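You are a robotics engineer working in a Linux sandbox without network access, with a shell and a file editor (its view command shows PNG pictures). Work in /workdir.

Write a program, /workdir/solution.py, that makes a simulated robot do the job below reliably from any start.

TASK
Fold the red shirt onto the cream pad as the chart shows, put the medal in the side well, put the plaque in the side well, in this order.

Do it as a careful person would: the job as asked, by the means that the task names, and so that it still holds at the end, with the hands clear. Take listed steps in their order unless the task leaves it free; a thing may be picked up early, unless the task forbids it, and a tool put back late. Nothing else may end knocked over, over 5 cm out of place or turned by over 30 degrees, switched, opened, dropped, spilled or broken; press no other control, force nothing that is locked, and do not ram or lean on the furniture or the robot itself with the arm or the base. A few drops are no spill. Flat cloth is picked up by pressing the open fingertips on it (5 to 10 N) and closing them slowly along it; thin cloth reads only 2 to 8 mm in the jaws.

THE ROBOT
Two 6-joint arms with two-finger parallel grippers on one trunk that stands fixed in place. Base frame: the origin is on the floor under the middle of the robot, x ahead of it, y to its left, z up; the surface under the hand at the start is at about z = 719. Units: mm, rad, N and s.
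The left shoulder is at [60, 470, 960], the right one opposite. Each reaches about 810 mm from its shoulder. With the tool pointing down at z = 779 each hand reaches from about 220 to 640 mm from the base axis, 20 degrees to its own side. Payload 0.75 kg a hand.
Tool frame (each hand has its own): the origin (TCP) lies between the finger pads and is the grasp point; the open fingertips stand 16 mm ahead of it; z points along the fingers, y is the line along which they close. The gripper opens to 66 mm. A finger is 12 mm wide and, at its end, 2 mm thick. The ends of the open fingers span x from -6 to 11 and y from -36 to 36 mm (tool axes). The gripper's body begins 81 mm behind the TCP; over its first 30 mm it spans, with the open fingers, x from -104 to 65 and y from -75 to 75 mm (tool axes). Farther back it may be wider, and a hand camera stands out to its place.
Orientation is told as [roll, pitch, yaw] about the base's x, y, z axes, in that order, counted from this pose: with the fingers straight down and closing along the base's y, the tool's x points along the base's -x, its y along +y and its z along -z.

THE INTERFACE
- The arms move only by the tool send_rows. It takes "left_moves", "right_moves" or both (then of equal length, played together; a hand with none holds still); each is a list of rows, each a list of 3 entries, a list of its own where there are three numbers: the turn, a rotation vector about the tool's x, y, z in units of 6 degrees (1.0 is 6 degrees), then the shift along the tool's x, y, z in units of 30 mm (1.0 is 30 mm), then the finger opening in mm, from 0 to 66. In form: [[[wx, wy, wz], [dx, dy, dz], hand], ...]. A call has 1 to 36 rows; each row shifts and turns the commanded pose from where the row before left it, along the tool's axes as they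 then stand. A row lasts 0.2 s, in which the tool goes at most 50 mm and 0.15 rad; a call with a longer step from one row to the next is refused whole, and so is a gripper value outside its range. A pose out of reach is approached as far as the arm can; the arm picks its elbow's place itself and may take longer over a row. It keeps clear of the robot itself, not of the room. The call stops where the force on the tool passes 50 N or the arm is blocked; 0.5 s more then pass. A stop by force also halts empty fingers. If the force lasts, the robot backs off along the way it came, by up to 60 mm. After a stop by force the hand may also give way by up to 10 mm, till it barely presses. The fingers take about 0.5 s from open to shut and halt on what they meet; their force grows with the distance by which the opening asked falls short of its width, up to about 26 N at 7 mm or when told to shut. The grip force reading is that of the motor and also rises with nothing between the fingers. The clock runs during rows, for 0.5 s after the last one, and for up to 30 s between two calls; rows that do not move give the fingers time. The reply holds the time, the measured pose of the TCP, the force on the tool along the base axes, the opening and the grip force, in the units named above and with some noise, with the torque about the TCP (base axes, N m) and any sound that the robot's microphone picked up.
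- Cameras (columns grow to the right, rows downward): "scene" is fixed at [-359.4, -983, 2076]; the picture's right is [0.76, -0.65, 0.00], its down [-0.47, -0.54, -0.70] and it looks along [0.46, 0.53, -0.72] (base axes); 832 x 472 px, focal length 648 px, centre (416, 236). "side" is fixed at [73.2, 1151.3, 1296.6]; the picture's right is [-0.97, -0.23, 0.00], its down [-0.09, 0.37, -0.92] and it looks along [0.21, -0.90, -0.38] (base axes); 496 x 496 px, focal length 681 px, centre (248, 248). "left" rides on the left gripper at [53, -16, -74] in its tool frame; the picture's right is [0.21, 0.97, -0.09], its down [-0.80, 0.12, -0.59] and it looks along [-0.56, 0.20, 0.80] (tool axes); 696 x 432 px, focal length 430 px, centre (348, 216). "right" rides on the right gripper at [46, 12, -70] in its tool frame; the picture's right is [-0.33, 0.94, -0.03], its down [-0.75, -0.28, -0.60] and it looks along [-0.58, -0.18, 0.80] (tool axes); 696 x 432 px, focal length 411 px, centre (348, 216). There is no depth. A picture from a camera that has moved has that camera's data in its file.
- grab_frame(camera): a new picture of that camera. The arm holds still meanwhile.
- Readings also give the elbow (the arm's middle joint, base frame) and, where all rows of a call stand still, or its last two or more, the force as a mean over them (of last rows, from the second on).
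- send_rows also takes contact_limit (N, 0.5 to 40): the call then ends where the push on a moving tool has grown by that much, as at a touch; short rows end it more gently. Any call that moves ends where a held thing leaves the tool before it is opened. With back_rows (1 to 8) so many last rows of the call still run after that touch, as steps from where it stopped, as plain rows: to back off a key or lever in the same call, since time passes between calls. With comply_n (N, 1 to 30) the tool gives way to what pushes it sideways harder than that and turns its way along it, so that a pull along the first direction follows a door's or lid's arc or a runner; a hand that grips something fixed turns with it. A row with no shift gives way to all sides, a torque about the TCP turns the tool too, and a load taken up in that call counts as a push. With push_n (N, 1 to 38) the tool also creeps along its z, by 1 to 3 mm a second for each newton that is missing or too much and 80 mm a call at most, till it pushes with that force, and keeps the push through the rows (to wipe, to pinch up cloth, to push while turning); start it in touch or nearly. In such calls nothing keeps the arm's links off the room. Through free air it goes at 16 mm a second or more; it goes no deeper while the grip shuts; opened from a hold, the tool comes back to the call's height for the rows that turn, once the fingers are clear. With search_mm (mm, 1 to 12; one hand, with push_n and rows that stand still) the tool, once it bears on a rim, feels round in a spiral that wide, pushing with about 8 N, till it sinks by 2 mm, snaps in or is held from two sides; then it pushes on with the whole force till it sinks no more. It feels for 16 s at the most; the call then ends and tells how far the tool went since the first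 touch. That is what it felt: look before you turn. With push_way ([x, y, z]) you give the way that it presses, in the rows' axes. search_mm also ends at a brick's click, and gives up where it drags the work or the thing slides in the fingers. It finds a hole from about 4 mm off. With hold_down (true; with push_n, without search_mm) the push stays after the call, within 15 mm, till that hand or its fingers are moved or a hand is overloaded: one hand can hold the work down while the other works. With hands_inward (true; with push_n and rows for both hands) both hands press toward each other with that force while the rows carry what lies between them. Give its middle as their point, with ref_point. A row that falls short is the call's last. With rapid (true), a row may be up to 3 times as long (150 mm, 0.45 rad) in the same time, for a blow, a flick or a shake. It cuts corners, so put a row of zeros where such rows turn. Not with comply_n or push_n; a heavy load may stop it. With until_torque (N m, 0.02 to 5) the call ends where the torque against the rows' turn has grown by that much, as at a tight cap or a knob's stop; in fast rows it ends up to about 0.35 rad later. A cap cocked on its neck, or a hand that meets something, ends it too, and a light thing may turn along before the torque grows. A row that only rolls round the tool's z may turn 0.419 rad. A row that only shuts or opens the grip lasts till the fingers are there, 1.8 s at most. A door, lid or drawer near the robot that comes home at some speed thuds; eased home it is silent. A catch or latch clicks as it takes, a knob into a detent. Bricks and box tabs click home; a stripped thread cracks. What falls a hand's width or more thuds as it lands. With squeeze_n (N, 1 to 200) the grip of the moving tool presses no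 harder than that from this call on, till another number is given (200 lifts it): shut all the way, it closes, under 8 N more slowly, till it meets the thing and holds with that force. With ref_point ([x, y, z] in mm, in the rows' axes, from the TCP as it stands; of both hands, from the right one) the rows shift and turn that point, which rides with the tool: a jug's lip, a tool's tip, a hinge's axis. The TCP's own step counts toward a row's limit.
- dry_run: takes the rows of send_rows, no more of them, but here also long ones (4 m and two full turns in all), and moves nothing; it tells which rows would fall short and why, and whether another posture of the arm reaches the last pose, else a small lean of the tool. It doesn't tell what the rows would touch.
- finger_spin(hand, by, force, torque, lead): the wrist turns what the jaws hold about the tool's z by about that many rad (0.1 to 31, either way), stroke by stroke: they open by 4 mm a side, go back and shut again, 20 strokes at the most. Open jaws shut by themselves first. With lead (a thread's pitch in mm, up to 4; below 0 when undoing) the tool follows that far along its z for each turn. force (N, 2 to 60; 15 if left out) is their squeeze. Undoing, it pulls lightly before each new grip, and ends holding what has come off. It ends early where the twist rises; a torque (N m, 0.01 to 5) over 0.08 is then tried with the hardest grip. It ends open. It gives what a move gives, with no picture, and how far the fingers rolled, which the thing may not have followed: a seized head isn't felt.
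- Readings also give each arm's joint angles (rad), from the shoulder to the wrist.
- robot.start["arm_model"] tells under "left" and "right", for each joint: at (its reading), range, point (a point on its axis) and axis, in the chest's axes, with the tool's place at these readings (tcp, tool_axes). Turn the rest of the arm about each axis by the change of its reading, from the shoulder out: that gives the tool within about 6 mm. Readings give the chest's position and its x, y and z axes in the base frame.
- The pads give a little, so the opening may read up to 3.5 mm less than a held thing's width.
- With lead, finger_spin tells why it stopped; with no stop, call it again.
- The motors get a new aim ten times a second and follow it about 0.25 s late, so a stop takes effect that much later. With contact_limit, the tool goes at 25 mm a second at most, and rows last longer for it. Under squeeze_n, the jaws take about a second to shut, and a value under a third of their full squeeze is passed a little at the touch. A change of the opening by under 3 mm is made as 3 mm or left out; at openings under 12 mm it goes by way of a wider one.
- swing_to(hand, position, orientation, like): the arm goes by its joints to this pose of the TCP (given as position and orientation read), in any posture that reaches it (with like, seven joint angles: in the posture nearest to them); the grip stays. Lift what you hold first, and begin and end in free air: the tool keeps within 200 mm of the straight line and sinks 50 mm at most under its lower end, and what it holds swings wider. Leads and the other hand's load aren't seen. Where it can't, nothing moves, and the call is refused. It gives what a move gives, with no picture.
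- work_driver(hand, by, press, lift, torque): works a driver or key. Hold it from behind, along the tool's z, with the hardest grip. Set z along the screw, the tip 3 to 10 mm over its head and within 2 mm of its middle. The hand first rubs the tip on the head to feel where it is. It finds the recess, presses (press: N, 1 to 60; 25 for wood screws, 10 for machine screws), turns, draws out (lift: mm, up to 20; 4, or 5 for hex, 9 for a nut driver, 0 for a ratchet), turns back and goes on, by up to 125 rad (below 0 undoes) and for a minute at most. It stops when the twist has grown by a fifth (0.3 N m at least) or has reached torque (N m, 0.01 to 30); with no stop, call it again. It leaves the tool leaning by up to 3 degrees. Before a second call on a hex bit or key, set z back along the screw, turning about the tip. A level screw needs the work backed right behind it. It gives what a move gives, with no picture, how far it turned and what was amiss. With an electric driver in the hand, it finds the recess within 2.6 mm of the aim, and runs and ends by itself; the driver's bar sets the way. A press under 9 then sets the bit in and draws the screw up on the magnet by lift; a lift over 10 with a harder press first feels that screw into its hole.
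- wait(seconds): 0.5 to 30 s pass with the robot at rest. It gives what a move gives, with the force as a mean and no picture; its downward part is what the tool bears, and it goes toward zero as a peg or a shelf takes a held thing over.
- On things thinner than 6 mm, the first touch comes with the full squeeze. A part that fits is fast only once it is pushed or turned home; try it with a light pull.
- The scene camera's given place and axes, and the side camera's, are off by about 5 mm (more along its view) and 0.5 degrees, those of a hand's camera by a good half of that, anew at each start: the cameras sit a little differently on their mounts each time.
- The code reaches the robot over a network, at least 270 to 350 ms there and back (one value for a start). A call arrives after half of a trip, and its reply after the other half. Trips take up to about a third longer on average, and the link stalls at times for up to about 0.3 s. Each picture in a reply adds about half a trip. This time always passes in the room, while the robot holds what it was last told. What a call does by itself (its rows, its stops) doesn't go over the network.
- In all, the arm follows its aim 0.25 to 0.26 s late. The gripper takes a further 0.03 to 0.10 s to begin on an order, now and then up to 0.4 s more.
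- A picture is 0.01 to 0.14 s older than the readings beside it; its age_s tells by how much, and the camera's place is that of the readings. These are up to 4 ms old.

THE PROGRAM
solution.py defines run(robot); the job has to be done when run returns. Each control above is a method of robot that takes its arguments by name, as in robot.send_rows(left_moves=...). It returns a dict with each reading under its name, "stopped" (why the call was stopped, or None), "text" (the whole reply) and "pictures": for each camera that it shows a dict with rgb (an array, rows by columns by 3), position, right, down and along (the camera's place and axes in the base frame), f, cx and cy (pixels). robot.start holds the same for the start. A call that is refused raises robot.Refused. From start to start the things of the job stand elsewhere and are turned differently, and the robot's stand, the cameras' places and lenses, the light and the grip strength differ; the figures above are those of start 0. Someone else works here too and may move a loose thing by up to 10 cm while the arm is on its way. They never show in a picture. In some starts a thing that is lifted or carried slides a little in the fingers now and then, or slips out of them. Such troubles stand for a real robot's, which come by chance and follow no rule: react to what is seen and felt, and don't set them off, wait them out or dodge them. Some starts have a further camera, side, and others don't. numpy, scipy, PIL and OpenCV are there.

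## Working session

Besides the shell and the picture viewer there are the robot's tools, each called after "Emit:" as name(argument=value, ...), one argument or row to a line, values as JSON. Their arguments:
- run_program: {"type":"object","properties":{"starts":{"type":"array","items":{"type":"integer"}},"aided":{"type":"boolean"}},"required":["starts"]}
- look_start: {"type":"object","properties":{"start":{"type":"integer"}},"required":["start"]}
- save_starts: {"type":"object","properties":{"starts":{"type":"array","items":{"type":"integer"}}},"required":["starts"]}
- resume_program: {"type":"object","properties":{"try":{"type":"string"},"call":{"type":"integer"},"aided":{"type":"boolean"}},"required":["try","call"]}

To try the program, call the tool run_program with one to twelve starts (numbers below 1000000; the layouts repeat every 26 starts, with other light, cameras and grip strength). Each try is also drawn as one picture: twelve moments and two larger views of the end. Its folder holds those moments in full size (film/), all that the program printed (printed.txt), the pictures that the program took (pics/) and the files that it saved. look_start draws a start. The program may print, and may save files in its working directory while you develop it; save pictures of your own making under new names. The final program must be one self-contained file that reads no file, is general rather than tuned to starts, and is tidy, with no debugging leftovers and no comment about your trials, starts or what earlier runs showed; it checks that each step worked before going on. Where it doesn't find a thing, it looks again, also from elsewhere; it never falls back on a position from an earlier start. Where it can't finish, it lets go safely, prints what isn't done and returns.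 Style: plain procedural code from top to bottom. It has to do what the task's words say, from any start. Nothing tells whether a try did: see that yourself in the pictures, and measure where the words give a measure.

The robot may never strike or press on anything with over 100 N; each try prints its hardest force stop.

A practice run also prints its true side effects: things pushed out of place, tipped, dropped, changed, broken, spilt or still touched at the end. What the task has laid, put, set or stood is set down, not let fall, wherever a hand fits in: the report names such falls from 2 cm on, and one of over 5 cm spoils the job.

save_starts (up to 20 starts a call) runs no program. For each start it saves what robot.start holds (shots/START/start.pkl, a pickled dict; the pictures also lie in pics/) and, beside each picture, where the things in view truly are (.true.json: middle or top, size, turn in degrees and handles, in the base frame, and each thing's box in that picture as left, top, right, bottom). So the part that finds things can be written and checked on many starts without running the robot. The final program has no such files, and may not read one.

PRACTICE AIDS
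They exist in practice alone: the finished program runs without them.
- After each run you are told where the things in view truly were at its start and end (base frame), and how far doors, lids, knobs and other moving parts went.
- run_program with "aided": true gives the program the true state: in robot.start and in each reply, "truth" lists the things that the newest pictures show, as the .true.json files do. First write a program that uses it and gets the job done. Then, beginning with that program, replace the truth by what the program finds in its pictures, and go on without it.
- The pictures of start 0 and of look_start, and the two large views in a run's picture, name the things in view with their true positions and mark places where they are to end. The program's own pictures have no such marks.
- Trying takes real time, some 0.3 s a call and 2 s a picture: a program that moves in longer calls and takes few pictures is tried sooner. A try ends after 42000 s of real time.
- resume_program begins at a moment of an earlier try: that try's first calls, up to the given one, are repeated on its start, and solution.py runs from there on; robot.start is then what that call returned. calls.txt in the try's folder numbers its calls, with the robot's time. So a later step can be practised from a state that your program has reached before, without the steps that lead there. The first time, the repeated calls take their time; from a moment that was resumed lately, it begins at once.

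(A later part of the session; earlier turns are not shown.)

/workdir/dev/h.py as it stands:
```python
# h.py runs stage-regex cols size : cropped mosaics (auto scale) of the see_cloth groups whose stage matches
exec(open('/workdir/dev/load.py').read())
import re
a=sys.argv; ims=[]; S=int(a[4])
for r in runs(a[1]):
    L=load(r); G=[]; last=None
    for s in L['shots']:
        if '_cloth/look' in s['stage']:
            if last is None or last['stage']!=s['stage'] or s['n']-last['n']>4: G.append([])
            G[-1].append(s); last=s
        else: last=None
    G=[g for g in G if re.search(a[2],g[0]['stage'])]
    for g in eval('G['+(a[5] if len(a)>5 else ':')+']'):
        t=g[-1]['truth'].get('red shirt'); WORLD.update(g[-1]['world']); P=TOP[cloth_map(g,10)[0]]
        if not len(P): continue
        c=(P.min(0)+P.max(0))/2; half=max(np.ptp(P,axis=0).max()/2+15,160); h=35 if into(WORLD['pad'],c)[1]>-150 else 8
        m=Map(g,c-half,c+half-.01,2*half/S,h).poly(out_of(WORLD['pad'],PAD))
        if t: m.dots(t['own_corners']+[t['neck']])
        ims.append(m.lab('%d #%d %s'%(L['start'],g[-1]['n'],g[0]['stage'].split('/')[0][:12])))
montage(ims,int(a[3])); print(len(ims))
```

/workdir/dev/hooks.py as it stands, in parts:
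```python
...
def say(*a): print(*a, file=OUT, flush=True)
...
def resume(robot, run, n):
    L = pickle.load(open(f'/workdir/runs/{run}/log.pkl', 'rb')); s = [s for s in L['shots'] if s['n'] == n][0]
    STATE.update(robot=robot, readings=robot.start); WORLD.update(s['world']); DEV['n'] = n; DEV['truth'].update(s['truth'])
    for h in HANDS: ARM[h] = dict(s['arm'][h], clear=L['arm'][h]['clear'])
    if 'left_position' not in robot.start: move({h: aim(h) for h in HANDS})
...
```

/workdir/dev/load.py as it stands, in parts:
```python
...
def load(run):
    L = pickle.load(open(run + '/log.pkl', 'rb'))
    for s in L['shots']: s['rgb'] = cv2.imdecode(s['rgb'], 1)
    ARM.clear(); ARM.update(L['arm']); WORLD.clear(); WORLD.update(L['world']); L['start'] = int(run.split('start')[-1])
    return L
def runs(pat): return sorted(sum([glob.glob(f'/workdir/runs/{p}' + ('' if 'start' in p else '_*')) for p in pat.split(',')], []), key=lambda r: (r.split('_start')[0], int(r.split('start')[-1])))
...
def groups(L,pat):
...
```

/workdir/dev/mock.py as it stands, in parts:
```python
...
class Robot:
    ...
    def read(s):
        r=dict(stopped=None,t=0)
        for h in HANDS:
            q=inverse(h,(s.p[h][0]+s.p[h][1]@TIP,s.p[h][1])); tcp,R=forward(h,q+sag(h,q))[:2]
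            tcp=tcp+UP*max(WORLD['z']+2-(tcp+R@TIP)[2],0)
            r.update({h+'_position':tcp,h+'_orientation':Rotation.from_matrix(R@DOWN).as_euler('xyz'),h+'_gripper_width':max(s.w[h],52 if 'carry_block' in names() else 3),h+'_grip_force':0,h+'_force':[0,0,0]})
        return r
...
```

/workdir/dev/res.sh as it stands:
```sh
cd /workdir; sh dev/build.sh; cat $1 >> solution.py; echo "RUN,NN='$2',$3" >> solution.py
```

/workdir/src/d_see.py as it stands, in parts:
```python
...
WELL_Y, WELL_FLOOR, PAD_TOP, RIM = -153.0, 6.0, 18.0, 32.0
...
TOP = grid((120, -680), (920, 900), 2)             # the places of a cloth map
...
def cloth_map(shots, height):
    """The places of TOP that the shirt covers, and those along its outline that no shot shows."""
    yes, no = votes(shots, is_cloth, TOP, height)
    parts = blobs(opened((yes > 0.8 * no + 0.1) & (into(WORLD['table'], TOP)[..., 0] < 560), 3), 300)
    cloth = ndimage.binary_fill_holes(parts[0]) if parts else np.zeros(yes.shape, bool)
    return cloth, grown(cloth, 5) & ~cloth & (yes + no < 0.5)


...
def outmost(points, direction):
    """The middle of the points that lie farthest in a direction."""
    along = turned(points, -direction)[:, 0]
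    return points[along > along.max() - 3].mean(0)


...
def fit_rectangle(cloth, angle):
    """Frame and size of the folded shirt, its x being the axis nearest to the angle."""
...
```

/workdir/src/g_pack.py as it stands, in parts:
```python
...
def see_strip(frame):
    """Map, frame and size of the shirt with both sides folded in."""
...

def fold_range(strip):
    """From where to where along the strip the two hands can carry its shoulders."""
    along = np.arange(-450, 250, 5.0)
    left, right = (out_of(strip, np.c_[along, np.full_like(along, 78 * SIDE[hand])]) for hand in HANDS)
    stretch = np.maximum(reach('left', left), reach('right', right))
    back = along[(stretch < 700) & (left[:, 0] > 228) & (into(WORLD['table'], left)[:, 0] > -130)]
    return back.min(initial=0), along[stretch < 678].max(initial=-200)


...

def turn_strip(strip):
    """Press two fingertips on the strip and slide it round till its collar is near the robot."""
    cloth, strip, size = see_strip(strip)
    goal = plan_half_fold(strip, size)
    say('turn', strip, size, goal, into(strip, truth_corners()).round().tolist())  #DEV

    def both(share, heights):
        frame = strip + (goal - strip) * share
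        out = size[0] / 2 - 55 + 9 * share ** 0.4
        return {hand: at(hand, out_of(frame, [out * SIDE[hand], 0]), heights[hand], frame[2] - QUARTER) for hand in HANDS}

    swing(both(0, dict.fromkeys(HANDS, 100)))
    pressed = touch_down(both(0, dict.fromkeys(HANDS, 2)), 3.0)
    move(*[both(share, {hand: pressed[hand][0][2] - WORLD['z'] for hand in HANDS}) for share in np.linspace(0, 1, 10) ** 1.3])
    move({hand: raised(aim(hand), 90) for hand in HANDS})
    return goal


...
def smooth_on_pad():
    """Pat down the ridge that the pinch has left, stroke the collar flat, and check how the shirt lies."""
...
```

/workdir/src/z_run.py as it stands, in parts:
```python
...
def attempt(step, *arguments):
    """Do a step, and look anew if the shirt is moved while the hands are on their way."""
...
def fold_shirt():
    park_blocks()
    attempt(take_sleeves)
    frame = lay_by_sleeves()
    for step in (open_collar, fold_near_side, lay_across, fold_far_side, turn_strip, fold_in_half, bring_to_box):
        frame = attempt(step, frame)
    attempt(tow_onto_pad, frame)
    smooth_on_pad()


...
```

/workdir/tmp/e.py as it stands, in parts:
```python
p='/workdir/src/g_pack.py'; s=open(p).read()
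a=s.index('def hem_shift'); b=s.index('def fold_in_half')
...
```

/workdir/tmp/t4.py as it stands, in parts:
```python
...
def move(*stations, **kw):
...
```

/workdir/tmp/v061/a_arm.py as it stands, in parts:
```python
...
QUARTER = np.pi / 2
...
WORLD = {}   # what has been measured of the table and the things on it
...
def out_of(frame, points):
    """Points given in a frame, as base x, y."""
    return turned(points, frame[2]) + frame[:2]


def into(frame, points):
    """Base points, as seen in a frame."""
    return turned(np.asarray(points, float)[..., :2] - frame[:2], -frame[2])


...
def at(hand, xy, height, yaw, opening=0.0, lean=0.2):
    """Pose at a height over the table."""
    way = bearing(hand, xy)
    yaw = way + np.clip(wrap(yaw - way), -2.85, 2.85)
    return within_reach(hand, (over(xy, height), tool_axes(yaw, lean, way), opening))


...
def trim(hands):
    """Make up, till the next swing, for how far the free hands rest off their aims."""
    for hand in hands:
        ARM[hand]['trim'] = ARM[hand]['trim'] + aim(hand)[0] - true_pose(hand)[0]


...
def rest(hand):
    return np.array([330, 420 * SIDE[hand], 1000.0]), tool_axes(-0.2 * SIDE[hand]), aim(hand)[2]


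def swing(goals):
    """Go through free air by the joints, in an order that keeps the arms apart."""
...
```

View /workdir/tmp/m.png

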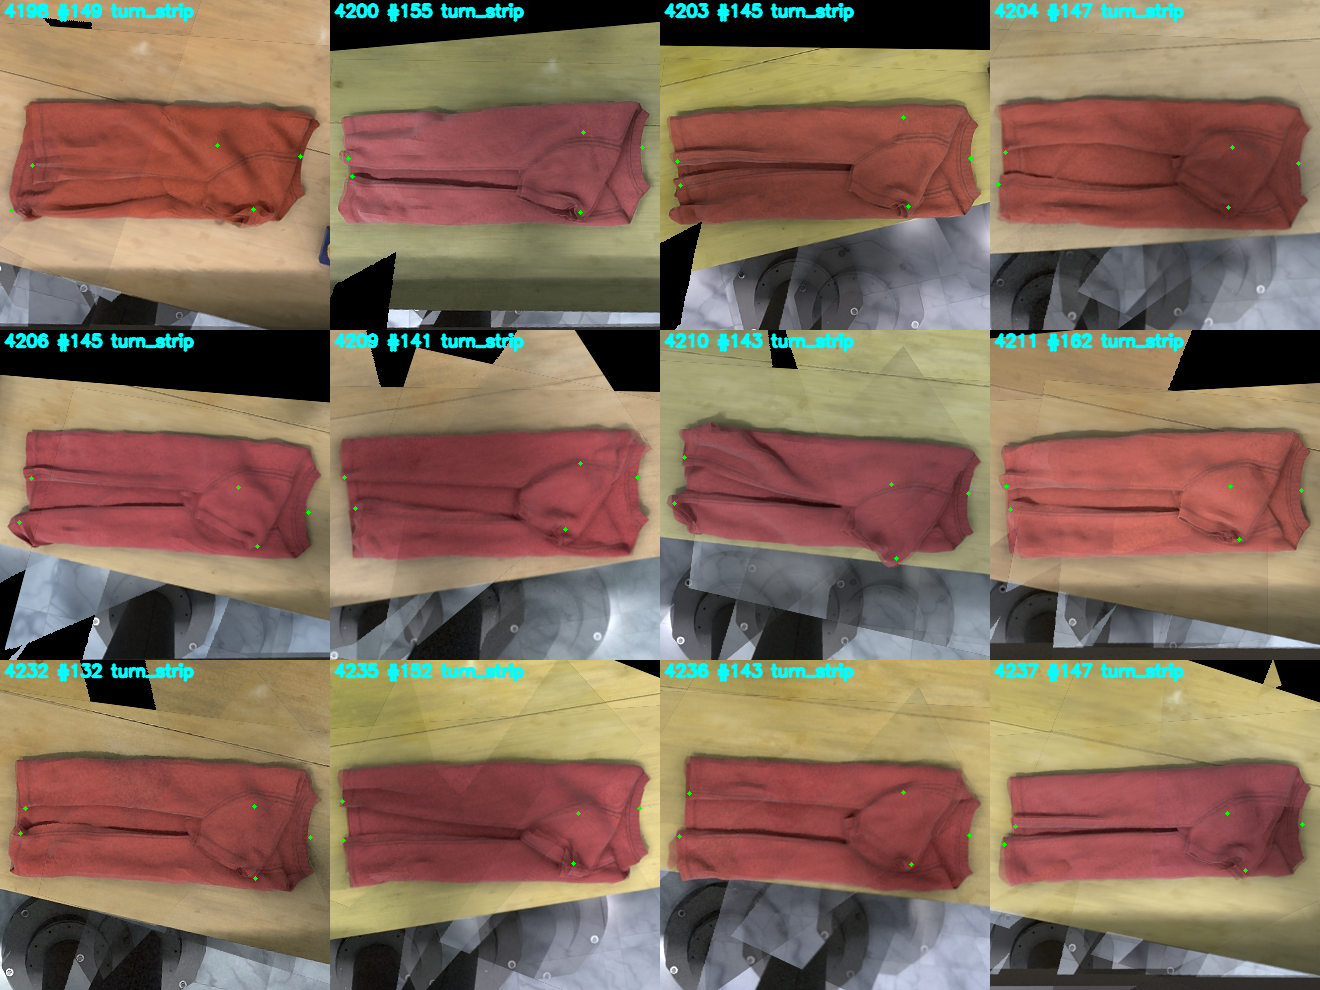

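```bash
cd /workdir && ls -t dev/*.py | head -12; cat dev/f14.py; echo ------; cat dev/hooks.py; grep -n "turn_strip" runs/081_start4210/out.txt | cut -c1-160; ls -d runs/*3412*; grep -n "fold_far_side/fold_over" runs/081_start4210/out.txt runs/076_start3500/out.txt runs/061_start480/out.txt runs/074_start3412/out.txt | cut -c1-200
```

```text
dev/w4.py
dev/hem.py
dev/w3.py
dev/w2.py
dev/fb.py
dev/p.py
dev/w.py
dev/j5.py
dev/j4.py
dev/raw.py
dev/j3.py
dev/n.py
def frame(z):
    C,D,B,A,N=corners(z); d=N-(C+D)/2; th=np.arctan2(d[1],d[0])%(2*np.pi)-np.pi/2; K=rot([0,0,th]); return N-K@[0,415,0],K,th
def run_(robot):
    init(robot); mount('left'); mount('right'); z=724; th=2.007; K=rot([0,0,th])
    yl,yr=yaw_of('left'),yaw_of('right'); turn=np.pi-th
    xf=290; yh=140; ft=137; fh=50; sep=305
    def side(xl,zl,xr,zr,tw=0,g=0): return {'left':at('left',[xf+xl,yh-16,z+zl],yl+turn,g,.3),'right':at('right',[xf+xr,yh-16-sep,z+zr],yr+turn-tw,g,.3)}
    def tilt(c,ang,el,k,tw=0):
        d=320*np.array([np.cos(ang)*np.cos(el),np.sin(ang)*np.cos(el),-np.sin(el)])
        return {'left':at('left',c,yl+turn*k,0,.3),'right':at('right',np.array(c)+d,yr+turn*k-tw,0,.3)}
    move({'left':at('left',ARM['left']['aim'][0]+K@[-30,30,140],yl,0,.3),'right':at('right',ARM['right']['aim'][0]+K@[-70,0,70],yr,0,.3)},tilt([500,150,z+400],-2.2,.4,.5,.9),tilt([420,130,z+540],-1.6,.6,1,2),side(260,fh+410,260,ft+360,3)); show(HANDS); shirt(); grab('scene')
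    trim('left'); trim('right')
    move(side(340,fh+400,390,ft+360,3),side(320,fh+350,345,ft+320,3),side(100,fh+105,100,ft+100,3),side(40,fh+45,40,ft+45,2.6),side(-30,fh-5,-75,ft-25,.8)); shirt(); grab('side','scene')
    move(side(-15,32,-40,72,.2),side(10,32,20,64),side(30,25,80,50),side(44,16,125,25),side(46,11,135,13)); show(HANDS); shirt()
    move(side(46,11,135,13,0,20),side(48,18,150,13,0,20),side(50,35,175,16,0,20),side(50,90,175,90,0,20))
    swing({'left':REST['left'],'right':view('right',[430,-80,z],540,np.array([1,0,0]))}); grab('right')
    C,D,B,A,N=corners(z)
    o,K,th=rigid([[-150,0],[-245,330],[0,415]],[D,B,N]); o[2]=z; say('frame',o,th,[(K.T@(p-o))[:2] for p in (C,D,B,A,N)])
    take({'right':flat('right',B+K@[18,-5,0],th%(2*np.pi)-np.pi+.9,36),'left':flat('left',D+K@[10,16,0],-np.pi/2,36)})
    yl,yr=yaw_of('left'),yaw_of('right'); say(yl,yr)
    def side(xl,zl,xr,zr,g=0): return {'left':at('left',o+K@[-90+xl,16,zl],yl,g,.3),'right':at('right',o+K@[-90+xr,325,zr],yr,g,.3)}
    move(side(-35,25,-100,55),side(-15,34,-40,72),side(10,32,20,68),side(30,25,75,55),side(44,16,115,30),side(46,11,122,18)); show(HANDS); shirt()
    move(side(46,11,122,18,20),side(48,18,135,18,20),side(50,35,160,21,20),side(50,90,160,90,20))
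    swing({'left':REST['left'],'right':view('right',[400,-80,z],500,np.array([1,0,0]))}); grab('right','side'); shirt(); say('call',len(LOG))
    o,K,th=frame(z); V={'left':130,'right':345}
    def pose(t,dz):
        a=th+(np.pi/2+.3-th)*t; c=(o+K@[0,210,0])*(1-t)+t*np.array([470,10,z]); k=rot([0,0,a])
        return {h:at(h,c+k@[0,V[h]-210,dz[h]],a-2.4+.7*SIDE[h],0,.2) for h in HANDS}
    swing(pose(0,dict(left=100,right=100))); move(*[pose(0,dict(left=d,right=d+4)) for d in(30,8,-1)]); show(HANDS,'press')
    dz={h:tip(h)[2]-z-3 for h in HANDS}
    move(*[pose(t,dz) for t in np.linspace(0,1,6)[1:]]); show(HANDS,'turned'); move({h:rel(h,90*UP) for h in HANDS})
    swing({'right':view('right',[450,0,z],480),'left':REST['left']}); grab('right')
    o,K,th=frame(z); say('call',len(LOG))
    def both(v,h,g,w=72):
        return {k:at(k,o+K@[-SIDE[k]*w,v,h],th-np.pi/2-SIDE[k]*np.pi/2,g,.35) for k in HANDS}
    g={k:flat(k,o+K@[-SIDE[k]*72,396,0],th-np.pi/2-SIDE[k]*np.pi/2,46,.3,.35) for k in HANDS}
    say('gap',gap(*[joints(h,g[h]) for h in HANDS]))
    take(g)
    move(both(385,80,0),both(350,150,0),both(290,185,0),both(200,185,0,75)); shirt(); grab('side','left','right')
    C,D,B,A,N=corners(z); hem=(K.T@((C+D)/2-o))[1]; say('slide',hem,'call',len(LOG))
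    move(both(hem+110,165,0,76),both(hem+65,125,0,77),both(hem+35,75,0,78),both(hem+18,45,0,78),both(hem,22,0,78)); show(HANDS); shirt(); grab('side')
    move(both(hem,22,22,78),both(hem-10,22,22,78),both(hem-35,24,22,78),both(hem-35,100,22,85))
    swing({'right':view('right',o+K@[0,hem+100,0],420),'left':REST['left']}); grab('right','side'); shirt()
    dump()
------


# ======== development hooks
import pickle, time, traceback, sys
np.set_printoptions(precision=2, suppress=True, linewidth=220)
OUT = open('out.txt', 'w'); DEV = dict(n=0, t0=time.time(), shots=[], truth={})
def say(*a): print(*a, file=OUT, flush=True)
def stage(): return '/'.join(f.name for f in traceback.extract_stack() if f.name in globals() and f.name not in ('run', 'fold_shirt', 'attempt', 'run0', 'stage', 'follow', 'photograph', 'photograph0'))
class Spy:
    def __init__(s, robot): s.r = robot; s.start = robot.start; s.Refused = robot.Refused; s.note(robot.start)
    def note(s, r):
        for t in r.get('truth', []): DEV['truth'][t['name']] = t
    def send_rows(s, **kw):
        try: r = s.r.send_rows(**kw)
        except s.Refused as e: say('REFUSED', e); raise
        DEV['n'] += 1; s.note(r); return r
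    def grab_frame(s, **kw):
        r = s.r.grab_frame(**kw); DEV['n'] += 1; s.note(r); return r
def extra(r): return {k: v for k, v in r.items() if k not in ('truth', 'text', 'pictures', 't', 'stopped', 'arm_model') and not k.startswith(('left_', 'right_', 'chest')) and 'allow' not in k}
def shirt_truth():
    t = DEV['truth'].get('red shirt')
    return '' if not t else 'S ' + str(np.array(t['own_corners'] + [t['neck']]).astype(int).tolist()).replace(' ', '') + ' top %d' % t['top_z']
def truth_corners():
    t = DEV['truth'].get('red shirt')
    return np.array(t['own_corners'] + [t['neck']])[:, :2] if t else np.zeros((5, 2))
MEDALS = [(260,-348),(426,-229),(433,-235),(348,-421),(336,-367),(268,-232),(609,-136),(244,-200),(324,-254),(394,-269),(409,-233),(304,-270),(425,-251),(380,-294),(281,-328),(306,-320),(363,-279),(444,-271),(453,-220),(324,-362),(351,-366),(275,-448),(222,-353),(405,-309),(389,-242),(331,-306)]
def LAYOUT():
    if 'layout' not in WORLD:
        t = [t for t in STATE['robot'].start.get('truth', []) if t['name'] == 'medal']
        WORLD['layout'] = int(np.linalg.norm(np.array(MEDALS) - t[0]['centre'][:2], axis=1).argmin()) if t else -1
    return WORLD['layout']
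def resume(robot, run, n):
    L = pickle.load(open(f'/workdir/runs/{run}/log.pkl', 'rb')); s = [s for s in L['shots'] if s['n'] == n][0]
    STATE.update(robot=robot, readings=robot.start); WORLD.update(s['world']); DEV['n'] = n; DEV['truth'].update(s['truth'])
    for h in HANDS: ARM[h] = dict(s['arm'][h], clear=L['arm'][h]['clear'])
    if 'left_position' not in robot.start: move({h: aim(h) for h in HANDS})
follow0 = follow
def follow(paths, **kw):
    try: follow0(paths, **kw)
    finally:
        r = STATE['readings']
        say('#%d t%.0f r%d' % (DEV['n'], r['t'], time.time() - DEV['t0']), stage(), *['| %s %s e%s F%s w%.1f' % (h[0], (true_pose(h)[0] - WORLD['z'] * UP).round().astype(int), (true_pose(h)[0] - aim(h)[0]).round().astype(int), np.round(r[h + '_force']).astype(int), width(h)) for h in paths], str(extra(r) or '')[:200])
photograph0 = photograph
def photograph(hand):
    shot = photograph0(hand)
    DEV['shots'].append(dict(shot, rgb=cv2.imencode('.png', shot['rgb'])[1], stage=stage(), n=DEV['n'], truth=dict(DEV['truth']), world=dict(WORLD), arm={h: {k: v for k, v in ARM[h].items() if k != 'clear'} for h in HANDS}))
    say('#%d shot %d' % (DEV['n'], len(DEV['shots']) - 1), hand, stage(), shirt_truth() if 'survey' not in stage() else '')
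    return shot
run0 = run
def run(robot):
    try: run0(Spy(robot))
    except Exception: say(traceback.format_exc()); print('crashed')
    finally: pickle.dump(dict(shots=DEV['shots'], arm=ARM, world=WORLD, truth=DEV['truth']), open('log.pkl', 'wb'))
157:#138 t266 r1533 turn_strip/see_strip/see_cloth/shoot_cloth/look/swing | r [400 -84 349] e[ 2  2 -1] F[-3 -3 -3] w66.1 | l [329 418 288] e[-1 -2  1] F[ 2 -1 
158:#139 shot 42 right turn_strip/see_strip/see_cloth/shoot_cloth/look S [[389,135,739],[455,121,725],[309,-186,735],[417,-179,725],[403,-290,715]] top 754
159:#140 t270 r1536 turn_strip/see_strip/see_cloth/shoot_cloth/look/swing | l [381  84 338] e[-4 -1 -5] F[-4  4 -2] w66.1 | r [ 334 -419  288] e[4 1 1] F[2 0 1]
160:#141 shot 43 left turn_strip/see_strip/see_cloth/shoot_cloth/look S [[389,135,739],[455,121,725],[309,-186,735],[417,-179,725],[403,-290,715]] top 754
161:#142 t274 r1540 turn_strip/see_strip/see_cloth/shoot_cloth/look/swing | r [ 368 -278  349] e[ 3  0 -2] F[-3 -1 -2] w66.1 | l [329 418 288] e[-1 -2  1] F[ 2 
162:#143 shot 44 right turn_strip/see_strip/see_cloth/shoot_cloth/look S [[389,135,739],[455,121,725],[309,-186,735],[417,-179,725],[403,-290,715]] top 754
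164:#144 t278 r1544 turn_strip/swing | l [415  67  98] e[-5  0 -2] F[-2  2  0] w0.0 | r [ 394 -233   99] e[ 1  1 -1] F[1 0 0] w0.0 
165:#145 t279 r1546 turn_strip/touch_down/move | l [415  66  28] e[-4 -1 -2] F[ 0 -1  1] w0.0 | r [ 392 -235   29] e[-1 -1 -1] F[0 0 0] w0.0 
166:#146 t281 r1557 turn_strip/touch_down/move | l [418  65   3] e[-2 -3  3] F[-2  4  4] w0.0 | r [ 398 -231    6] e[4 3 6] F[-3 -4 11] w0.0 
167:#147 t284 r1603 turn_strip/move | l [606  98   5] e[ 0 -3  5] F[1 0 5] w0.0 | r [ 398 -140    6] e[3 0 3] F[-2 -2  4] w0.0 
168:#148 t285 r1626 turn_strip/move | l [608 103  87] e[ 2  3 -3] F[ 0  1 -2] w0.0 | r [ 396 -139   94] e[2 2 1] F[ 0  0 -1] w0.0 
runs/074_start3412
runs/075_start3412
runs/081_start4210/out.txt:155:#136 t260 r1476 fold_far_side/fold_over/move | l [515 102  41] e[5 0 3] F[ 5 -2 -2] w2.1 | r [ 522 -201   74] e[4 3 2] F[ 4  2 -1] w2.8 
runs/081_start4210/out.txt:156:#137 t263 r1524 fold_far_side/fold_over/move | l [452 106  93] e[5 0 3] F[-1 -1 -1] w20.3 | r [ 323 -188   95] e[3 3 5] F[ 2  1 -1] w19.9 
runs/076_start3500/out.txt:155:#136 t252 r1729 fold_far_side/fold_over/move | l [496  78  34] e[ 0  2 -4] F[ 4 -4 -1] w2.9 | r [ 507 -231   70] e[ 1  1 -2] F[ 3  2 -2] w2.9 
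runs/076_start3500/out.txt:156:#137 t255 r1794 fold_far_side/fold_over/move | l [428  81  88] e[ 2  1 -2] F[ 0  0 -2] w20.0 | r [ 305 -218   89] e[ 0  2 -1] F[2 2 0] w19.8 
runs/061_start480/out.txt:159:#140 t261 r1003 fold_far_side/fold_over/move | l [487  92  35] e[ 1  1 -3] F[ 4 -3 -1] w2.4 | r [ 488 -220   71] e[ 2  2 -1] F[ 3  1 -1] w2.2 
runs/061_start480/out.txt:160:#141 t270 r1078 fold_far_side/fold_over/move | l [407  99  89] e[ 2  1 -1] F[ 0  1 -2] w20.4 | r [ 283 -205   91] e[0 2 1] F[ 1  2 -1] w20.4 
runs/074_start3412/out.txt:165:#146 t276 r1571 fold_far_side/fold_over/move | l [549  98  33] e[ 0 -1 -5] F[ 4 -4 -2] w2.0 | r [ 539 -222   68] e[ 2  0 -4] F[ 4  2 -2] w2.3 
runs/074_start3412/out.txt:166:#147 t284 r1707 fold_far_side/fold_over/move | l [461 107  89] e[ 2 -1 -1] F[ 0  0 -2] w19.9 | r [ 335 -199   88] e[ 1  1 -2] F[-1 -2 -2] w20.3 
```

```bash
cd /workdir && sed -n 150,369p src/a_arm.py
```

```text
def tool_axes(yaw, tilt=0.0, toward=0.0):
    """Fingers down, closing across the direction yaw, and then tilted to point toward a direction."""
    return rot(np.array([np.sin(toward), -np.cos(toward), 0]) * tilt) @ rot([0, 0, yaw]) @ DOWN


def yaw_of(pose):
    z = pose[1][:, 2]
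    upright = rot(unit(np.cross(z, -UP)) * np.arccos(np.clip(-z[2], -1, 1))) @ pose[1] @ DOWN
    return heading(upright[:, 0])


def deck_gap(pose):
    return ((pose[0] + HAND_CORNERS @ pose[1].T)[:, ::2] - DECK).max(1).min()


def feasible(hand, pose, spare=1.0):
    q = inverse(hand, pose)
    return bool(np.all(np.minimum(q - LIMITS[0], LIMITS[1] - q) > spare * SPARE)) and deck_gap(pose) > 15 * spare


def within_reach(hand, pose, spare=1.0):
    """The pose, with the tool leaning as far as the deck and the arm need, or else drawn toward the shoulder."""
    def misfit(q):
        point, R = pose_at(hand, q)
        return np.r_[(point - pose[0]) * [1, 1, 3], 8 * rotvec(R.T @ pose[1]), 3 * min(deck_gap((point, R)) - 16 * spare, 0)]

    if feasible(hand, pose, spare):
        return pose
    low, high = LIMITS[0] + spare * SPARE, LIMITS[1] - spare * SPARE
    q = least_squares(misfit, np.clip(inverse(hand, pose), low, high), bounds=(low, high), ftol=1e-4, max_nfev=60).x
    return *pose_at(hand, q), pose[2]


def at(hand, xy, height, yaw, opening=0.0, lean=0.2):
    """Pose at a height over the table."""
    way = bearing(hand, xy)
    yaw = way + np.clip(wrap(yaw - way), -2.85, 2.85)
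    return within_reach(hand, (over(xy, height), tool_axes(yaw, lean, way), opening))


def level(hand, xy, yaw, opening, slack=0.8, lean=0.15):
    """Pose with both fingertips on the table, its yaw as near to the wish as the reach allows."""
    options = sorted(itertools.product(np.arange(-0.6, 0.95, 0.04), np.arange(-1.1, 1.11, 0.1)),
                     key=lambda option: abs(option[0] - lean) + 0.3 * abs(option[1]) + 9 * max(abs(option[1]) - slack, 0))
    way = bearing(hand, xy)
    for short, (tilt, turn) in itertools.product(range(0, 50, 7), options):
        outward = np.sign(np.cos(yaw + turn - way))
        pose = over(xy - turned([short, 0], way)), tool_axes(yaw + turn, outward * tilt, yaw + turn), opening
        if feasible(hand, pose):
            return pose
    raise Trouble('a place to grip is out of reach')


def raised(pose, height, opening=None):
    return pose[0] + height * UP, pose[1], pose[2] if opening is None else opening


# ---------------------------------------------------------------- moving

def read_pose(hand):
    readings = STATE['readings']
    R = Rotation.from_euler('xyz', readings[hand + '_orientation']).as_matrix() @ DOWN
    return np.array(readings[hand + '_position'], float) + R @ TIP, R


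def true_pose(hand):
    return pose_at(hand, inverse(hand, read_pose(hand)) + ARM[hand]['error'][:6])


def other(hand):
    return HANDS[hand == 'left']


def width(hand):
    return STATE['readings'][hand + '_gripper_width']


def aim(hand):
    return ARM[hand]['aim']


def synchronise(hand, opening):
    """Take the command and the aim from where the arm stands."""
    q = inverse(hand, read_pose(hand))
    ARM[hand].update(command=forward(hand, q - sag(hand, q))[:2], aim=(*true_pose(hand), opening), play=np.zeros(6),
                     trim=np.zeros(3))


def trim(hands):
    """Make up, till the next swing, for how far the free hands rest off their aims."""
    for hand in hands:
        ARM[hand]['trim'] = ARM[hand]['trim'] + aim(hand)[0] - true_pose(hand)[0]


def step_to(hand, pose):
    """Turn and shift of the command that lead the fingertips on to a pose despite sag and friction."""
    arm, pose = ARM[hand], within_reach(hand, pose, 0.5)
    play = np.clip(arm['play'] + (inverse(hand, pose) - inverse(hand, arm['aim'])) / 0.004, -1, 1)
    q = inverse(hand, (pose[0] + arm['trim'], pose[1]))
    tcp, R = forward(hand, np.clip(q - arm['error'][:6] - sag(hand, q) + FRICTION * play, *LIMITS))[:2]
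    last_tcp, last_R = arm['command']
    arm.update(command=(tcp, R), aim=pose, play=play)
    return rotvec(last_R.T @ R), last_R.T @ (tcp - last_tcp)


def send(rows, **options):
    """Play rows, and return how many were played before one fell short."""
    robot = STATE['robot']
    rapid = any(np.linalg.norm(turn) > 1.41 or np.linalg.norm(shift) > 1.65 for hand in rows for turn, shift, _ in rows[hand])
    try:
        reply = STATE['readings'] = robot.send_rows(**{hand + '_moves': rows[hand] for hand in rows}, **options, rapid=rapid)
    except robot.Refused as refusal:
        reply = {'stopped': f'refused: {refusal}'}
    short = re.search(r'row (\d+)', ' '.join(str(reply[key]) for key in reply if 'out of reach' in key))
    if reply['stopped'] or short:
        for hand in rows:
            synchronise(hand, 0.0 if STATE['readings'][hand + '_grip_force'] > 5 else np.clip(width(hand), 0, 66))
    if reply['stopped']:
        raise Trouble(f'a move was {reply["stopped"]}')
    return int(short.group(1)) - 1 if short else np.inf


def follow(paths, **options):
    """Play equally long paths of poses, one for each hand that moves. Poses that fall short on the way are skipped."""
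    stations, done = list(zip(*paths.values())), 0
    while done < len(stations):
        rows, reached = {hand: [] for hand in paths}, []
        while done < len(stations) and len(reached) <= 28:
            steps = {hand: step_to(hand, pose) for hand, pose in zip(paths, stations[done])}
            count = 1 + int(max(max(np.linalg.norm(turn) / 0.44, np.linalg.norm(shift) / 145) for turn, shift in steps.values()))
            for hand, (turn, shift) in steps.items():
                rows[hand] += [[(turn / count / np.radians(6)).tolist(), (shift @ rot(turn * k / count) / count / 30).tolist(),
                                float(aim(hand)[2])] for k in range(count)]
            done += 1
            reached += [done] * count
        played = send(rows, **options)
        if played < len(reached):
            done = reached[played]
            miss = max(np.linalg.norm(aim(hand)[0] - path[-1][0]) for hand, path in paths.items())
            if done == len(stations) and miss > 25:
                raise Trouble('a move fell short')


def lines(stations, step):
    """Paths along straight lines through stations, each a pose for every hand that moves."""
    paths = {hand: [aim(hand)] for hand in stations[0]}
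    for station in stations:
        legs = {hand: (paths[hand][-1], pose[0] - paths[hand][-1][0], rotvec(paths[hand][-1][1].T @ pose[1]))
                for hand, pose in station.items()}
        count = int(np.ceil(max(max(np.linalg.norm(shift) / step, np.linalg.norm(turn[:2]) / 0.12, abs(turn[2]) / 0.25,
                                    1e-3) for _, shift, turn in legs.values())))
        for hand, (start, shift, turn) in legs.items():
            paths[hand] += [(start[0] + shift * t, start[1] @ rot(turn * t), station[hand][2])
                            for t in np.arange(1, count + 1) / count]
    return {hand: path[1:] for hand, path in paths.items()}


def move(*stations, step=35.0, **options):
    follow(lines(stations, step), **options)


def rest(hand):
    return np.array([330, 420 * SIDE[hand], 1000.0]), tool_axes(-0.2 * SIDE[hand]), aim(hand)[2]


def swing(goals):
    """Go through free air by the joints, in an order that keeps the arms apart."""
    def clearance(legs):
        now, gaps = {hand: inverse(hand, aim(hand)) for hand in HANDS}, []
        for leg in legs:
            then = {**now, **{hand: inverse(hand, pose) for hand, pose in leg.items()}}
            gaps += [arm_gap({hand: now[hand] + (then[hand] - now[hand]) * t for hand in HANDS})
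                     for t in np.linspace(0, 1, 15)]
            now = then
        return min(min(gaps) - min(30, gaps[0] - 3, gaps[-1] - 3 if len(goals) == 2 else 30), 0)

    singly = [{hand: pose} for hand, pose in goals.items()]
    orders = [[goals], singly, singly[::-1]]
    empty = [hand for hand in HANDS if aim(hand)[2] > 0 or width(hand) < 0.4]
    orders += [[{hand: rest(hand)}] + legs for hand in empty for legs in (singly, singly[::-1])]
    orders += [[{hand: rest(hand) for hand in empty}, goals]] if empty else []
    for leg in next((legs for legs in orders if clearance(legs) == 0), None) or max(orders, key=clearance):
        ends = {hand: (inverse(hand, aim(hand)), inverse(hand, pose)) for hand, pose in leg.items()}
        count = 1 + int(max(np.max(np.abs(b - a) / [0.12, 0.12, 0.12, 0.2, 0.2, 0.3]) for a, b in ends.values()))
        paths = {hand: [] for hand in leg}
        for hand, (a, b) in ends.items():
            floor, ARM[hand]['trim'] = min(aim(hand)[0][2], leg[hand][0][2]), np.zeros(3)
            for t in np.arange(1, count + 1) / count:
                point, R = pose_at(hand, a + (b - a) * t)
                paths[hand].append((point + max(floor - point[2], 0) * UP, R, leg[hand][2]))
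        follow(paths)


def touch_down(poses, press):
    """Lower the fingertips till they bear on what lies under them, and return poses that press that much deeper."""
    move({hand: raised(pose, 75) for hand, pose in poses.items()}, {hand: raised(pose, 28) for hand, pose in poses.items()})
    trim(poses)
    move({hand: raised(pose, 8) for hand, pose in poses.items()},
         {hand: raised(pose, 8 * abs(pose[1][2, 0]) - 3) for hand, pose in poses.items()})
    for _ in range(4):
        free = {hand: raised(aim(hand), -5) for hand in poses if true_pose(hand)[0][2] - aim(hand)[0][2] < 2.5}
        if not free:
            break
        move(free)
    return {hand: raised(pose, true_pose(hand)[0][2] - pose[0][2] - press) for hand, pose in poses.items()}


def shove(hand, start, end, yaw, turn, height, opening=66.0):
    """Press the fingertips on a thing and slide it along. Near the deck they point toward the robot."""
    def pose(share, z):
        xy = start + (end - start) * share
        inward = np.interp(xy[0] - DECK[0], [20, 100], [0.65, 0])
        return within_reach(hand, (np.r_[xy, z], tool_axes(yaw + turn * share, inward, np.pi), opening))

    first = pose(0, WORLD['z'] + height)
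    swing({hand: raised(first, 100), other(hand): rest(other(hand))})
    pressed = touch_down({hand: first}, 4.0)[hand]
    move(*[{hand: pose(share, pressed[0][2])} for share in np.linspace(0, 1, 5)], step=25)
    move({hand: raised(aim(hand), 100)})
```

```bash
cd /workdir && cat > dev/w5.py <<'E'
exec(open('/workdir/dev/load.py').read())
import re
rows=[]; f=lambda k:np.array([float(v) for v in k.split()])
for a in sys.argv[1:]:
  for r in runs(a):
    L=load(r); T=open(r+'/out.txt').read(); row=[L['start']]
    for st,key in (('turn_strip','turn'),('fold_in_half','half')):
        g=groups(L,st)[0]; WORLD.update(g[-1]['world']); cloth=cloth_map(g,10.0)[0]
        fr=f(re.findall('\n'+key+r' \[(.*?)\]',T)[-1]); strip,size=fit_rectangle(cloth,fr[2]); local=into(strip,TOP[cloth])
        x,y=outmost(local[local[:,0]<-40],QUARTER); row+=[g[-1]['n'],x,y-size[1]/2]
    g=groups(L,'smooth_on_pad')
    if g:
        g=g[-1]; WORLD.update(g[-1]['world']); cloth=cloth_map(g,PAD_TOP+14)[0]; p,size=fit_rectangle(cloth,WORLD['pad'][2]); loc=into(p,TOP[cloth]); row+=[loc[:,1].max()-size[1]/2,outmost(loc,QUARTER)[0]]
    rows.append(row)
for r in sorted(rows,key=lambda r:r[3]): print(*['%5.0f'%v for v in r])
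E
python3 dev/w5.py 061 074 076 081; grep -l "resume(" dev/*.py | tr '\n' ' '; ls -t tmp/*.py | head -5
```

```text
 3464   145  -106    -1   156  -114    -0     2   -20
 4204   147  -107     0   158  -120    -0     3    -9
  471   146  -126     0   157  -148     0     3   -47
  481   138  -132     0   150  -133     0     4    32
 3495   144  -127     1   155  -146     4     4    23
 3386   147   -85     1   158   -94     1     3    39
  487   149  -139     1   161  -149     2     9    31
  482   147  -133     1   159  -110     0     3   -32
 4203   145  -128     1   156  -137     1     5    67
 4206   145  -118     1   156   -98    -0     7    98
 3484   139   -94     1   149  -108     4    10    38
 4211   162  -131     1   173  -110    -0     4    28
 3493   159  -136     2   170  -124     6     4    55
 4235   152  -136     2   163  -145     2     3    51
  488   134  -112     2   143  -125     3     2    12
 4209   141  -156     2   152  -172     6     7    70
  478   164  -114     2   173  -110     2     7   -90
  472   137  -125     2   146  -152     3     3    17
  486   151  -154     3   160  -171     6     5    64
 3501   141  -117     3   152  -157     9    11    35
 4237   147  -149     3   157  -155     3    11    46
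 4232   132  -144     3   143  -145     2     9    46
 3438   143  -112     3   154   -97     0     4    33
 3504   140  -150     4   151  -137     0     5   -92
 3486   137  -140     5   146  -126     2     2     6
 4236   143  -112     6   152  -111     3     1    10
 3397   145  -136     6   156  -138     3     3   -16
  473   155  -102     6   164  -139     4     8    50
 4198   149  -127     7   160  -129     5     5   -37
  490   144  -100     8   155  -103     8     3    20
 4200   155  -161     9   164  -161     6     9    43
 3508   143  -156     9   154  -163    10     5   -26
 3491   141  -117    10   152  -120     8    10    45
  422   143  -111    11   152  -113     8     9    55
 3418   145  -123    12   154  -122     9     6    50
 3490   147  -120    12   158  -124     6     2    14
  483   142  -109    16   153  -115    12     3    -8
 3500   143  -117    17   154  -119    16     4   -10
  480   147  -117    21   158  -118    16     5    42
 4210   143  -101    22   152  -107    19    17   -20
 3412   153  -126    30   162  -128    32
dev/hooks.py tmp/final_3.py
tmp/t5.py
tmp/t4.py
tmp/t3.py
tmp/t2.py
```

```bash
cd /workdir && cat tmp/t5.py | head -30; python3 - <<'E'
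s=open('/workdir/src/g_pack.py').read()
s=s.replace('''def fold_range(strip):''','''def tuck_sleeve(strip):
    """Where the sleeve's tip hangs over the strip's near edge, gather it between the fingers and lay it back on top."""
    cloth, strip, size = see_strip(strip)
    local = into(strip, TOP[cloth])
    x, y = outmost(local[local[:, 0] < -40], QUARTER)
    say('tuck', x, y - size[1] / 2)  #DEV
    if y > size[1] / 2 + 14:
        way = ((30, 100, 56.0), (30, 5, 56.0), (6, 5, 56.0), (6, 5, 56.0), (6, 5, 0.0), (0, 38, 0.0), (-35, 28, 0.0),
               (-35, 28, 26.0), (-35, 100, 26.0))
        stations = [{'right': at('right', out_of(strip, [x, size[1] / 2 + out]), height, strip[2] - QUARTER, opening, 0.0)}
                    for out, height, opening in way]
        swing({**stations[0], 'left': rest('left')})
        trim(['right'])
        for station in stations[1:]: move(station)  #DEV
        return strip  #DEV
        move(*stations[1:])
    return strip


def fold_range(strip):''')
open('/workdir/src/g_pack.py','w').write(s)
s=open('/workdir/src/z_run.py').read()
s=s.replace("fold_far_side, turn_strip","fold_far_side, tuck_sleeve, turn_strip")
open('/workdir/src/z_run.py','w').write(s)
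E
cat > tmp/t6.py <<'E'

def run0(robot):
    resume(robot, RUN, NN)
    T=open(f'/workdir/runs/{RUN}/out.txt').read()
    frame=np.array([float(v) for v in re.findall(r'\nturn \[(.*?)\]',T)[-1].split()])
    for step in (tuck_sleeve, turn_strip, fold_in_half, bring_to_box):
        frame = attempt(step, frame)
    attempt(tow_onto_pad, frame)
    smooth_on_pad()
E
sh dev/res.sh tmp/t6.py 081_start4210 143
```

```text
def run0(robot):
    resume(robot, RUN, NN)
    frame = np.array([374.83, 127.6, -0.12])
    frame = fold_far_side(frame)
    cloth, strip, size = see_strip(frame)
    print(size, into(strip, truth_corners()).round().tolist(), into(strip, TOP[cloth]).max(0) - size / 2)
1593 solution.py
```

Emit:
resume_program(
  try="081_start4210",
  call=143,
  aided=true,
)

```text
start 4210: the program ran to its end; ended at 445 s after 90 calls; force stops 0; side effects: none; picture: runs/082_start4210/film.png
truly, at the start (base frame, mm): red shirt middle [517.0, 45.0, 735.0], its own corners (two of the hem, then the upper outer ends) [[466.0, 22.0, 716.0], [521.0, 51.0, 715.0], [549.0, -17.0, 715.0], [473.0, 160.0, 715.0]], the middle of its top edge [563.0, 80.0, 715.0], 22% lying open; medal middle [389.0, -242.0, 722.0], turned -114.0 degrees; side well top [562.0, 307.0, 719.0], turned -93.0 degrees; plaque middle [538.0, -277.0, 722.0], turned -96.0 degrees
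truly, at the end (base frame, mm): red shirt middle [549.0, 457.0, 743.0], its own corners (two of the hem, then the upper outer ends) [[670.0, 490.0, 762.0], [673.0, 419.0, 744.0], [573.0, 544.0, 738.0], [535.0, 435.0, 745.0]], the middle of its top edge [635.0, 435.0, 741.0], 26% lying open; medal middle [327.0, -434.0, 722.0], turned 174.0 degrees; side well top [562.0, 307.0, 719.0], turned -93.0 degrees; plaque middle [431.0, -446.0, 722.0], turned -95.0 degrees; shadow box middle [568.0, 417.0, 729.0], turned -93.0 degrees; pad middle [569.0, 460.0, 727.0]; shadow box liner middle [569.0, 460.0, 721.0], turned -93.0 degrees; large picture frame middle [833.0, 464.0, 721.0], turned 87.0 degrees; grey frame glass middle [833.0, 464.0, 720.0], turned 87.0 degrees; spotted backing board middle [833.0, 464.0, 718.0], turned 87.0 degrees
truly, parts that move: spray bottle trigger turns from 0 (shut) to 20 (open) degrees: -0 at the start, -0 to -0 on the way, -0 at the end; white frame strut turns from 0 (shut) to 38 (open) degrees: 38.5 at the start, 38.5 to 38.5 on the way, 38.5 at the end
The shirt is 220 by 169 mm, 11 mm off the middle and 6 degrees askew; it sticks out by 13 mm at most.
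```

```bash
cd /workdir; grep "tuck" runs/082_start4210/out.txt | cut -c1-170; python3 dev/h.py 082 '.' 4 330
```

```text
#144 t277 r857 tuck_sleeve/see_strip/see_cloth/shoot_cloth/look/swing | r [406 -87 349] e[ 2  2 -2] F[0 0 1] w66.1 
#145 shot 0 right tuck_sleeve/see_strip/see_cloth/shoot_cloth/look S [[389,135,739],[455,121,725],[309,-186,735],[417,-179,725],[403,-290,715]] top 754
#146 t281 r860 tuck_sleeve/see_strip/see_cloth/shoot_cloth/look/swing | l [387  83 341] e[-1 -3 -2] F[-4  4 -2] w66.1 | r [ 330 -420  288] e[0 0 0] F[3 0 1] w66.1 
#147 shot 1 left tuck_sleeve/see_strip/see_cloth/shoot_cloth/look S [[389,135,739],[455,121,725],[309,-186,735],[417,-179,725],[403,-290,715]] top 754
#148 t284 r862 tuck_sleeve/see_strip/see_cloth/shoot_cloth/look/swing | r [ 439 -285  349] e[ 0  0 -1] F[-5 -1 -2] w66.1 | l [327 417 288] e[-3 -3  1] F[ 2 -1  1] w66.1 
#149 shot 2 right tuck_sleeve/see_strip/see_cloth/shoot_cloth/look S [[389,135,739],[455,121,725],[309,-186,735],[417,-179,725],[403,-290,715]] top 754
tuck -100.72052342211565 23.19291610548663
#150 t288 r865 tuck_sleeve/swing | r [ 290 -175  100] e[-1  1  0] F[ 2  2 -1] w56.0 | l [327 417 288] e[-3 -3  1] F[ 3 -1  2] w66.1 
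#151 t290 r866 tuck_sleeve/move | r [ 291 -175    4] e[ 0  0 -1] F[-1  0  1] w56.0 
#152 t290 r869 tuck_sleeve/move | r [ 316 -178    3] e[ 2  0 -2] F[-2 -2  0] w56.0 
#153 t292 r877 tuck_sleeve/move | r [ 317 -178    3] e[ 3  0 -2] F[-2 -2  1] w56.0 
#154 t294 r896 tuck_sleeve/move | r [ 318 -178    3] e[ 3 -1 -2] F[-1 -1  1] w3.1 
#155 t295 r904 tuck_sleeve/move | r [ 323 -175   36] e[ 2  2 -2] F[ 0  0 -1] w3.1 
#156 t297 r911 tuck_sleeve/move | r [ 356 -179   26] e[ 0  1 -2] F[-2 -2  1] w3.1 
#157 t298 r919 tuck_sleeve/move | r [ 356 -179   25] e[ 1  2 -3] F[-3 -1  1] w26.2 
#158 t299 r928 tuck_sleeve/move | r [ 356 -179   98] e[ 1  2 -2] F[-1 -1 -2] w26.2 
9
```

View /workdir/tmp/m.png

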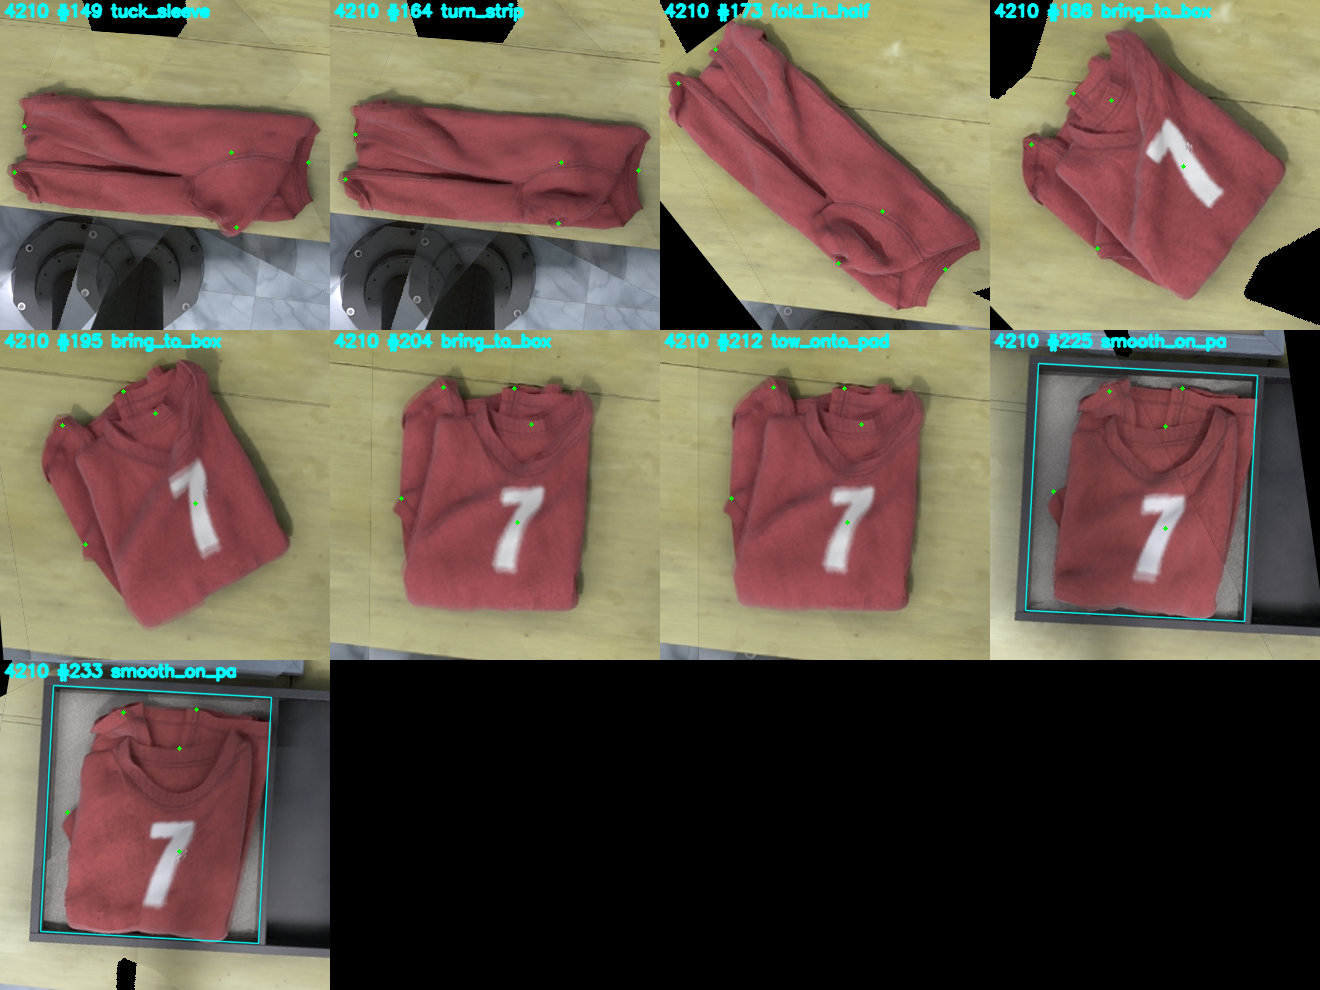

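```bash
cd /workdir && python3 - <<'E'
s=open('/workdir/src/g_pack.py').read()
a=s.index("def tuck_sleeve"); b=s.index("def fold_range")
s=s[:a]+s[b:]
s=s.replace('''def turn_strip(strip):
    """Press two fingertips on the strip and slide it round till its collar is near the robot."""
    cloth, strip, size = see_strip(strip)
''','''def tuck_sleeve(strip):
    """If the sleeve's tip hangs over the near edge, gather it and lay it back on top. Returns the strip's frame and size."""
    way = ((30, 100, 56.0), (30, 9, 56.0), (6, 7, 56.0), (6, 5, 56.0), (6, 5, 0.0), (0, 38, 0.0), (-48, 28, 0.0),
           (-48, 28, 26.0), (-48, 100, 26.0))
    for _ in range(2):
        cloth, strip, size = see_strip(strip)
        local = into(strip, TOP[cloth])
        x, y = outmost(local[local[:, 0] < -40], QUARTER)
        say('tuck', x, y - size[1] / 2)  #DEV
        if y < size[1] / 2 + 14:
            break
        stations = [{'right': at('right', out_of(strip, [x, size[1] / 2 + out]), height, strip[2] - QUARTER, opening, 0.0)}
                    for out, height, opening in way]
        swing({**stations[0], 'left': rest('left')})
        trim(['right'])
        move(*stations[1:])
    return strip, size


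def turn_strip(strip):
    """Press two fingertips on the strip and slide it round till its collar is near the robot."""
    strip, size = tuck_sleeve(strip)
''')
open('/workdir/src/g_pack.py','w').write(s)
s=open('/workdir/src/z_run.py').read()
s=s.replace("fold_far_side, tuck_sleeve, turn_strip","fold_far_side, turn_strip")
open('/workdir/src/z_run.py','w').write(s)
E
sed -i 's/way = ((30, 100, 56.0), (30, 9, 56.0), (6, 7, 56.0), (6, 5, 56.0), (6, 5, 0.0), (0, 38, 0.0), (-48, 28, 0.0),/way = ((30, 100, 56.0), (30, 9, 56.0), (26, 8, 56.0), (6, 7, 56.0), (6, 5, 56.0), (6, 5, 0.0),/; s/           (-48, 28, 26.0), (-48, 100, 26.0))/           (0, 38, 0.0), (-48, 28, 0.0), (-48, 28, 26.0), (-48, 100, 26.0))/' src/g_pack.py
grep -n "way = ((30" -A1 src/g_pack.py; sh dev/res.sh tmp/t6.py 074_start3412 153
```

```text
56:    way = ((30, 100, 56.0), (30, 9, 56.0), (26, 8, 56.0), (6, 7, 56.0), (6, 5, 56.0), (6, 5, 0.0),
57-           (0, 38, 0.0), (-48, 28, 0.0), (-48, 28, 26.0), (-48, 100, 26.0))
1593 solution.py
```

Emit:
resume_program(
  try="074_start3412",
  call=153,
  aided=true,
)

```text
start 3412: the program ran to its end; ended at 325 s after 10 calls; force stops 0; side effects: none; picture: runs/083_start3412/film.png
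truly, at the start (base frame, mm): red shirt middle [445.0, 117.0, 748.0], its own corners (two of the hem, then the upper outer ends) [[394.0, 96.0, 729.0], [450.0, 122.0, 728.0], [475.0, 53.0, 727.0], [407.0, 234.0, 727.0]], the middle of its top edge [493.0, 150.0, 728.0], 22% lying open; medal middle [609.0, -136.0, 736.0], turned -73.0 degrees; side well top [348.0, 410.0, 732.0], turned -85.0 degrees; plaque middle [501.0, -168.0, 734.0], turned 25.0 degrees
truly, at the end (base frame, mm): red shirt middle [425.0, -85.0, 737.0], its own corners (two of the hem, then the upper outer ends) [[412.0, 154.0, 740.0], [438.0, 118.0, 756.0], [353.0, -189.0, 748.0], [482.0, -177.0, 741.0]], the middle of its top edge [424.0, -265.0, 727.0], 41% lying open; medal middle [429.0, -342.0, 736.0], turned 106.0 degrees; side well top [348.0, 410.0, 732.0], turned -85.0 degrees; plaque middle [532.0, -319.0, 734.0], turned -76.0 degrees; shadow box middle [339.0, 520.0, 742.0], turned -85.0 degrees; pad middle [336.0, 563.0, 740.0]
truly, parts that move: spray bottle trigger turns from 0 (shut) to 20 (open) degrees: -0 at the start, -0 to -0 on the way, -0 at the end; white frame strut turns from 0 (shut) to 38 (open) degrees: 38.4 at the start, 38.4 to 38.4 on the way, 38.4 at the end
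crashed
```

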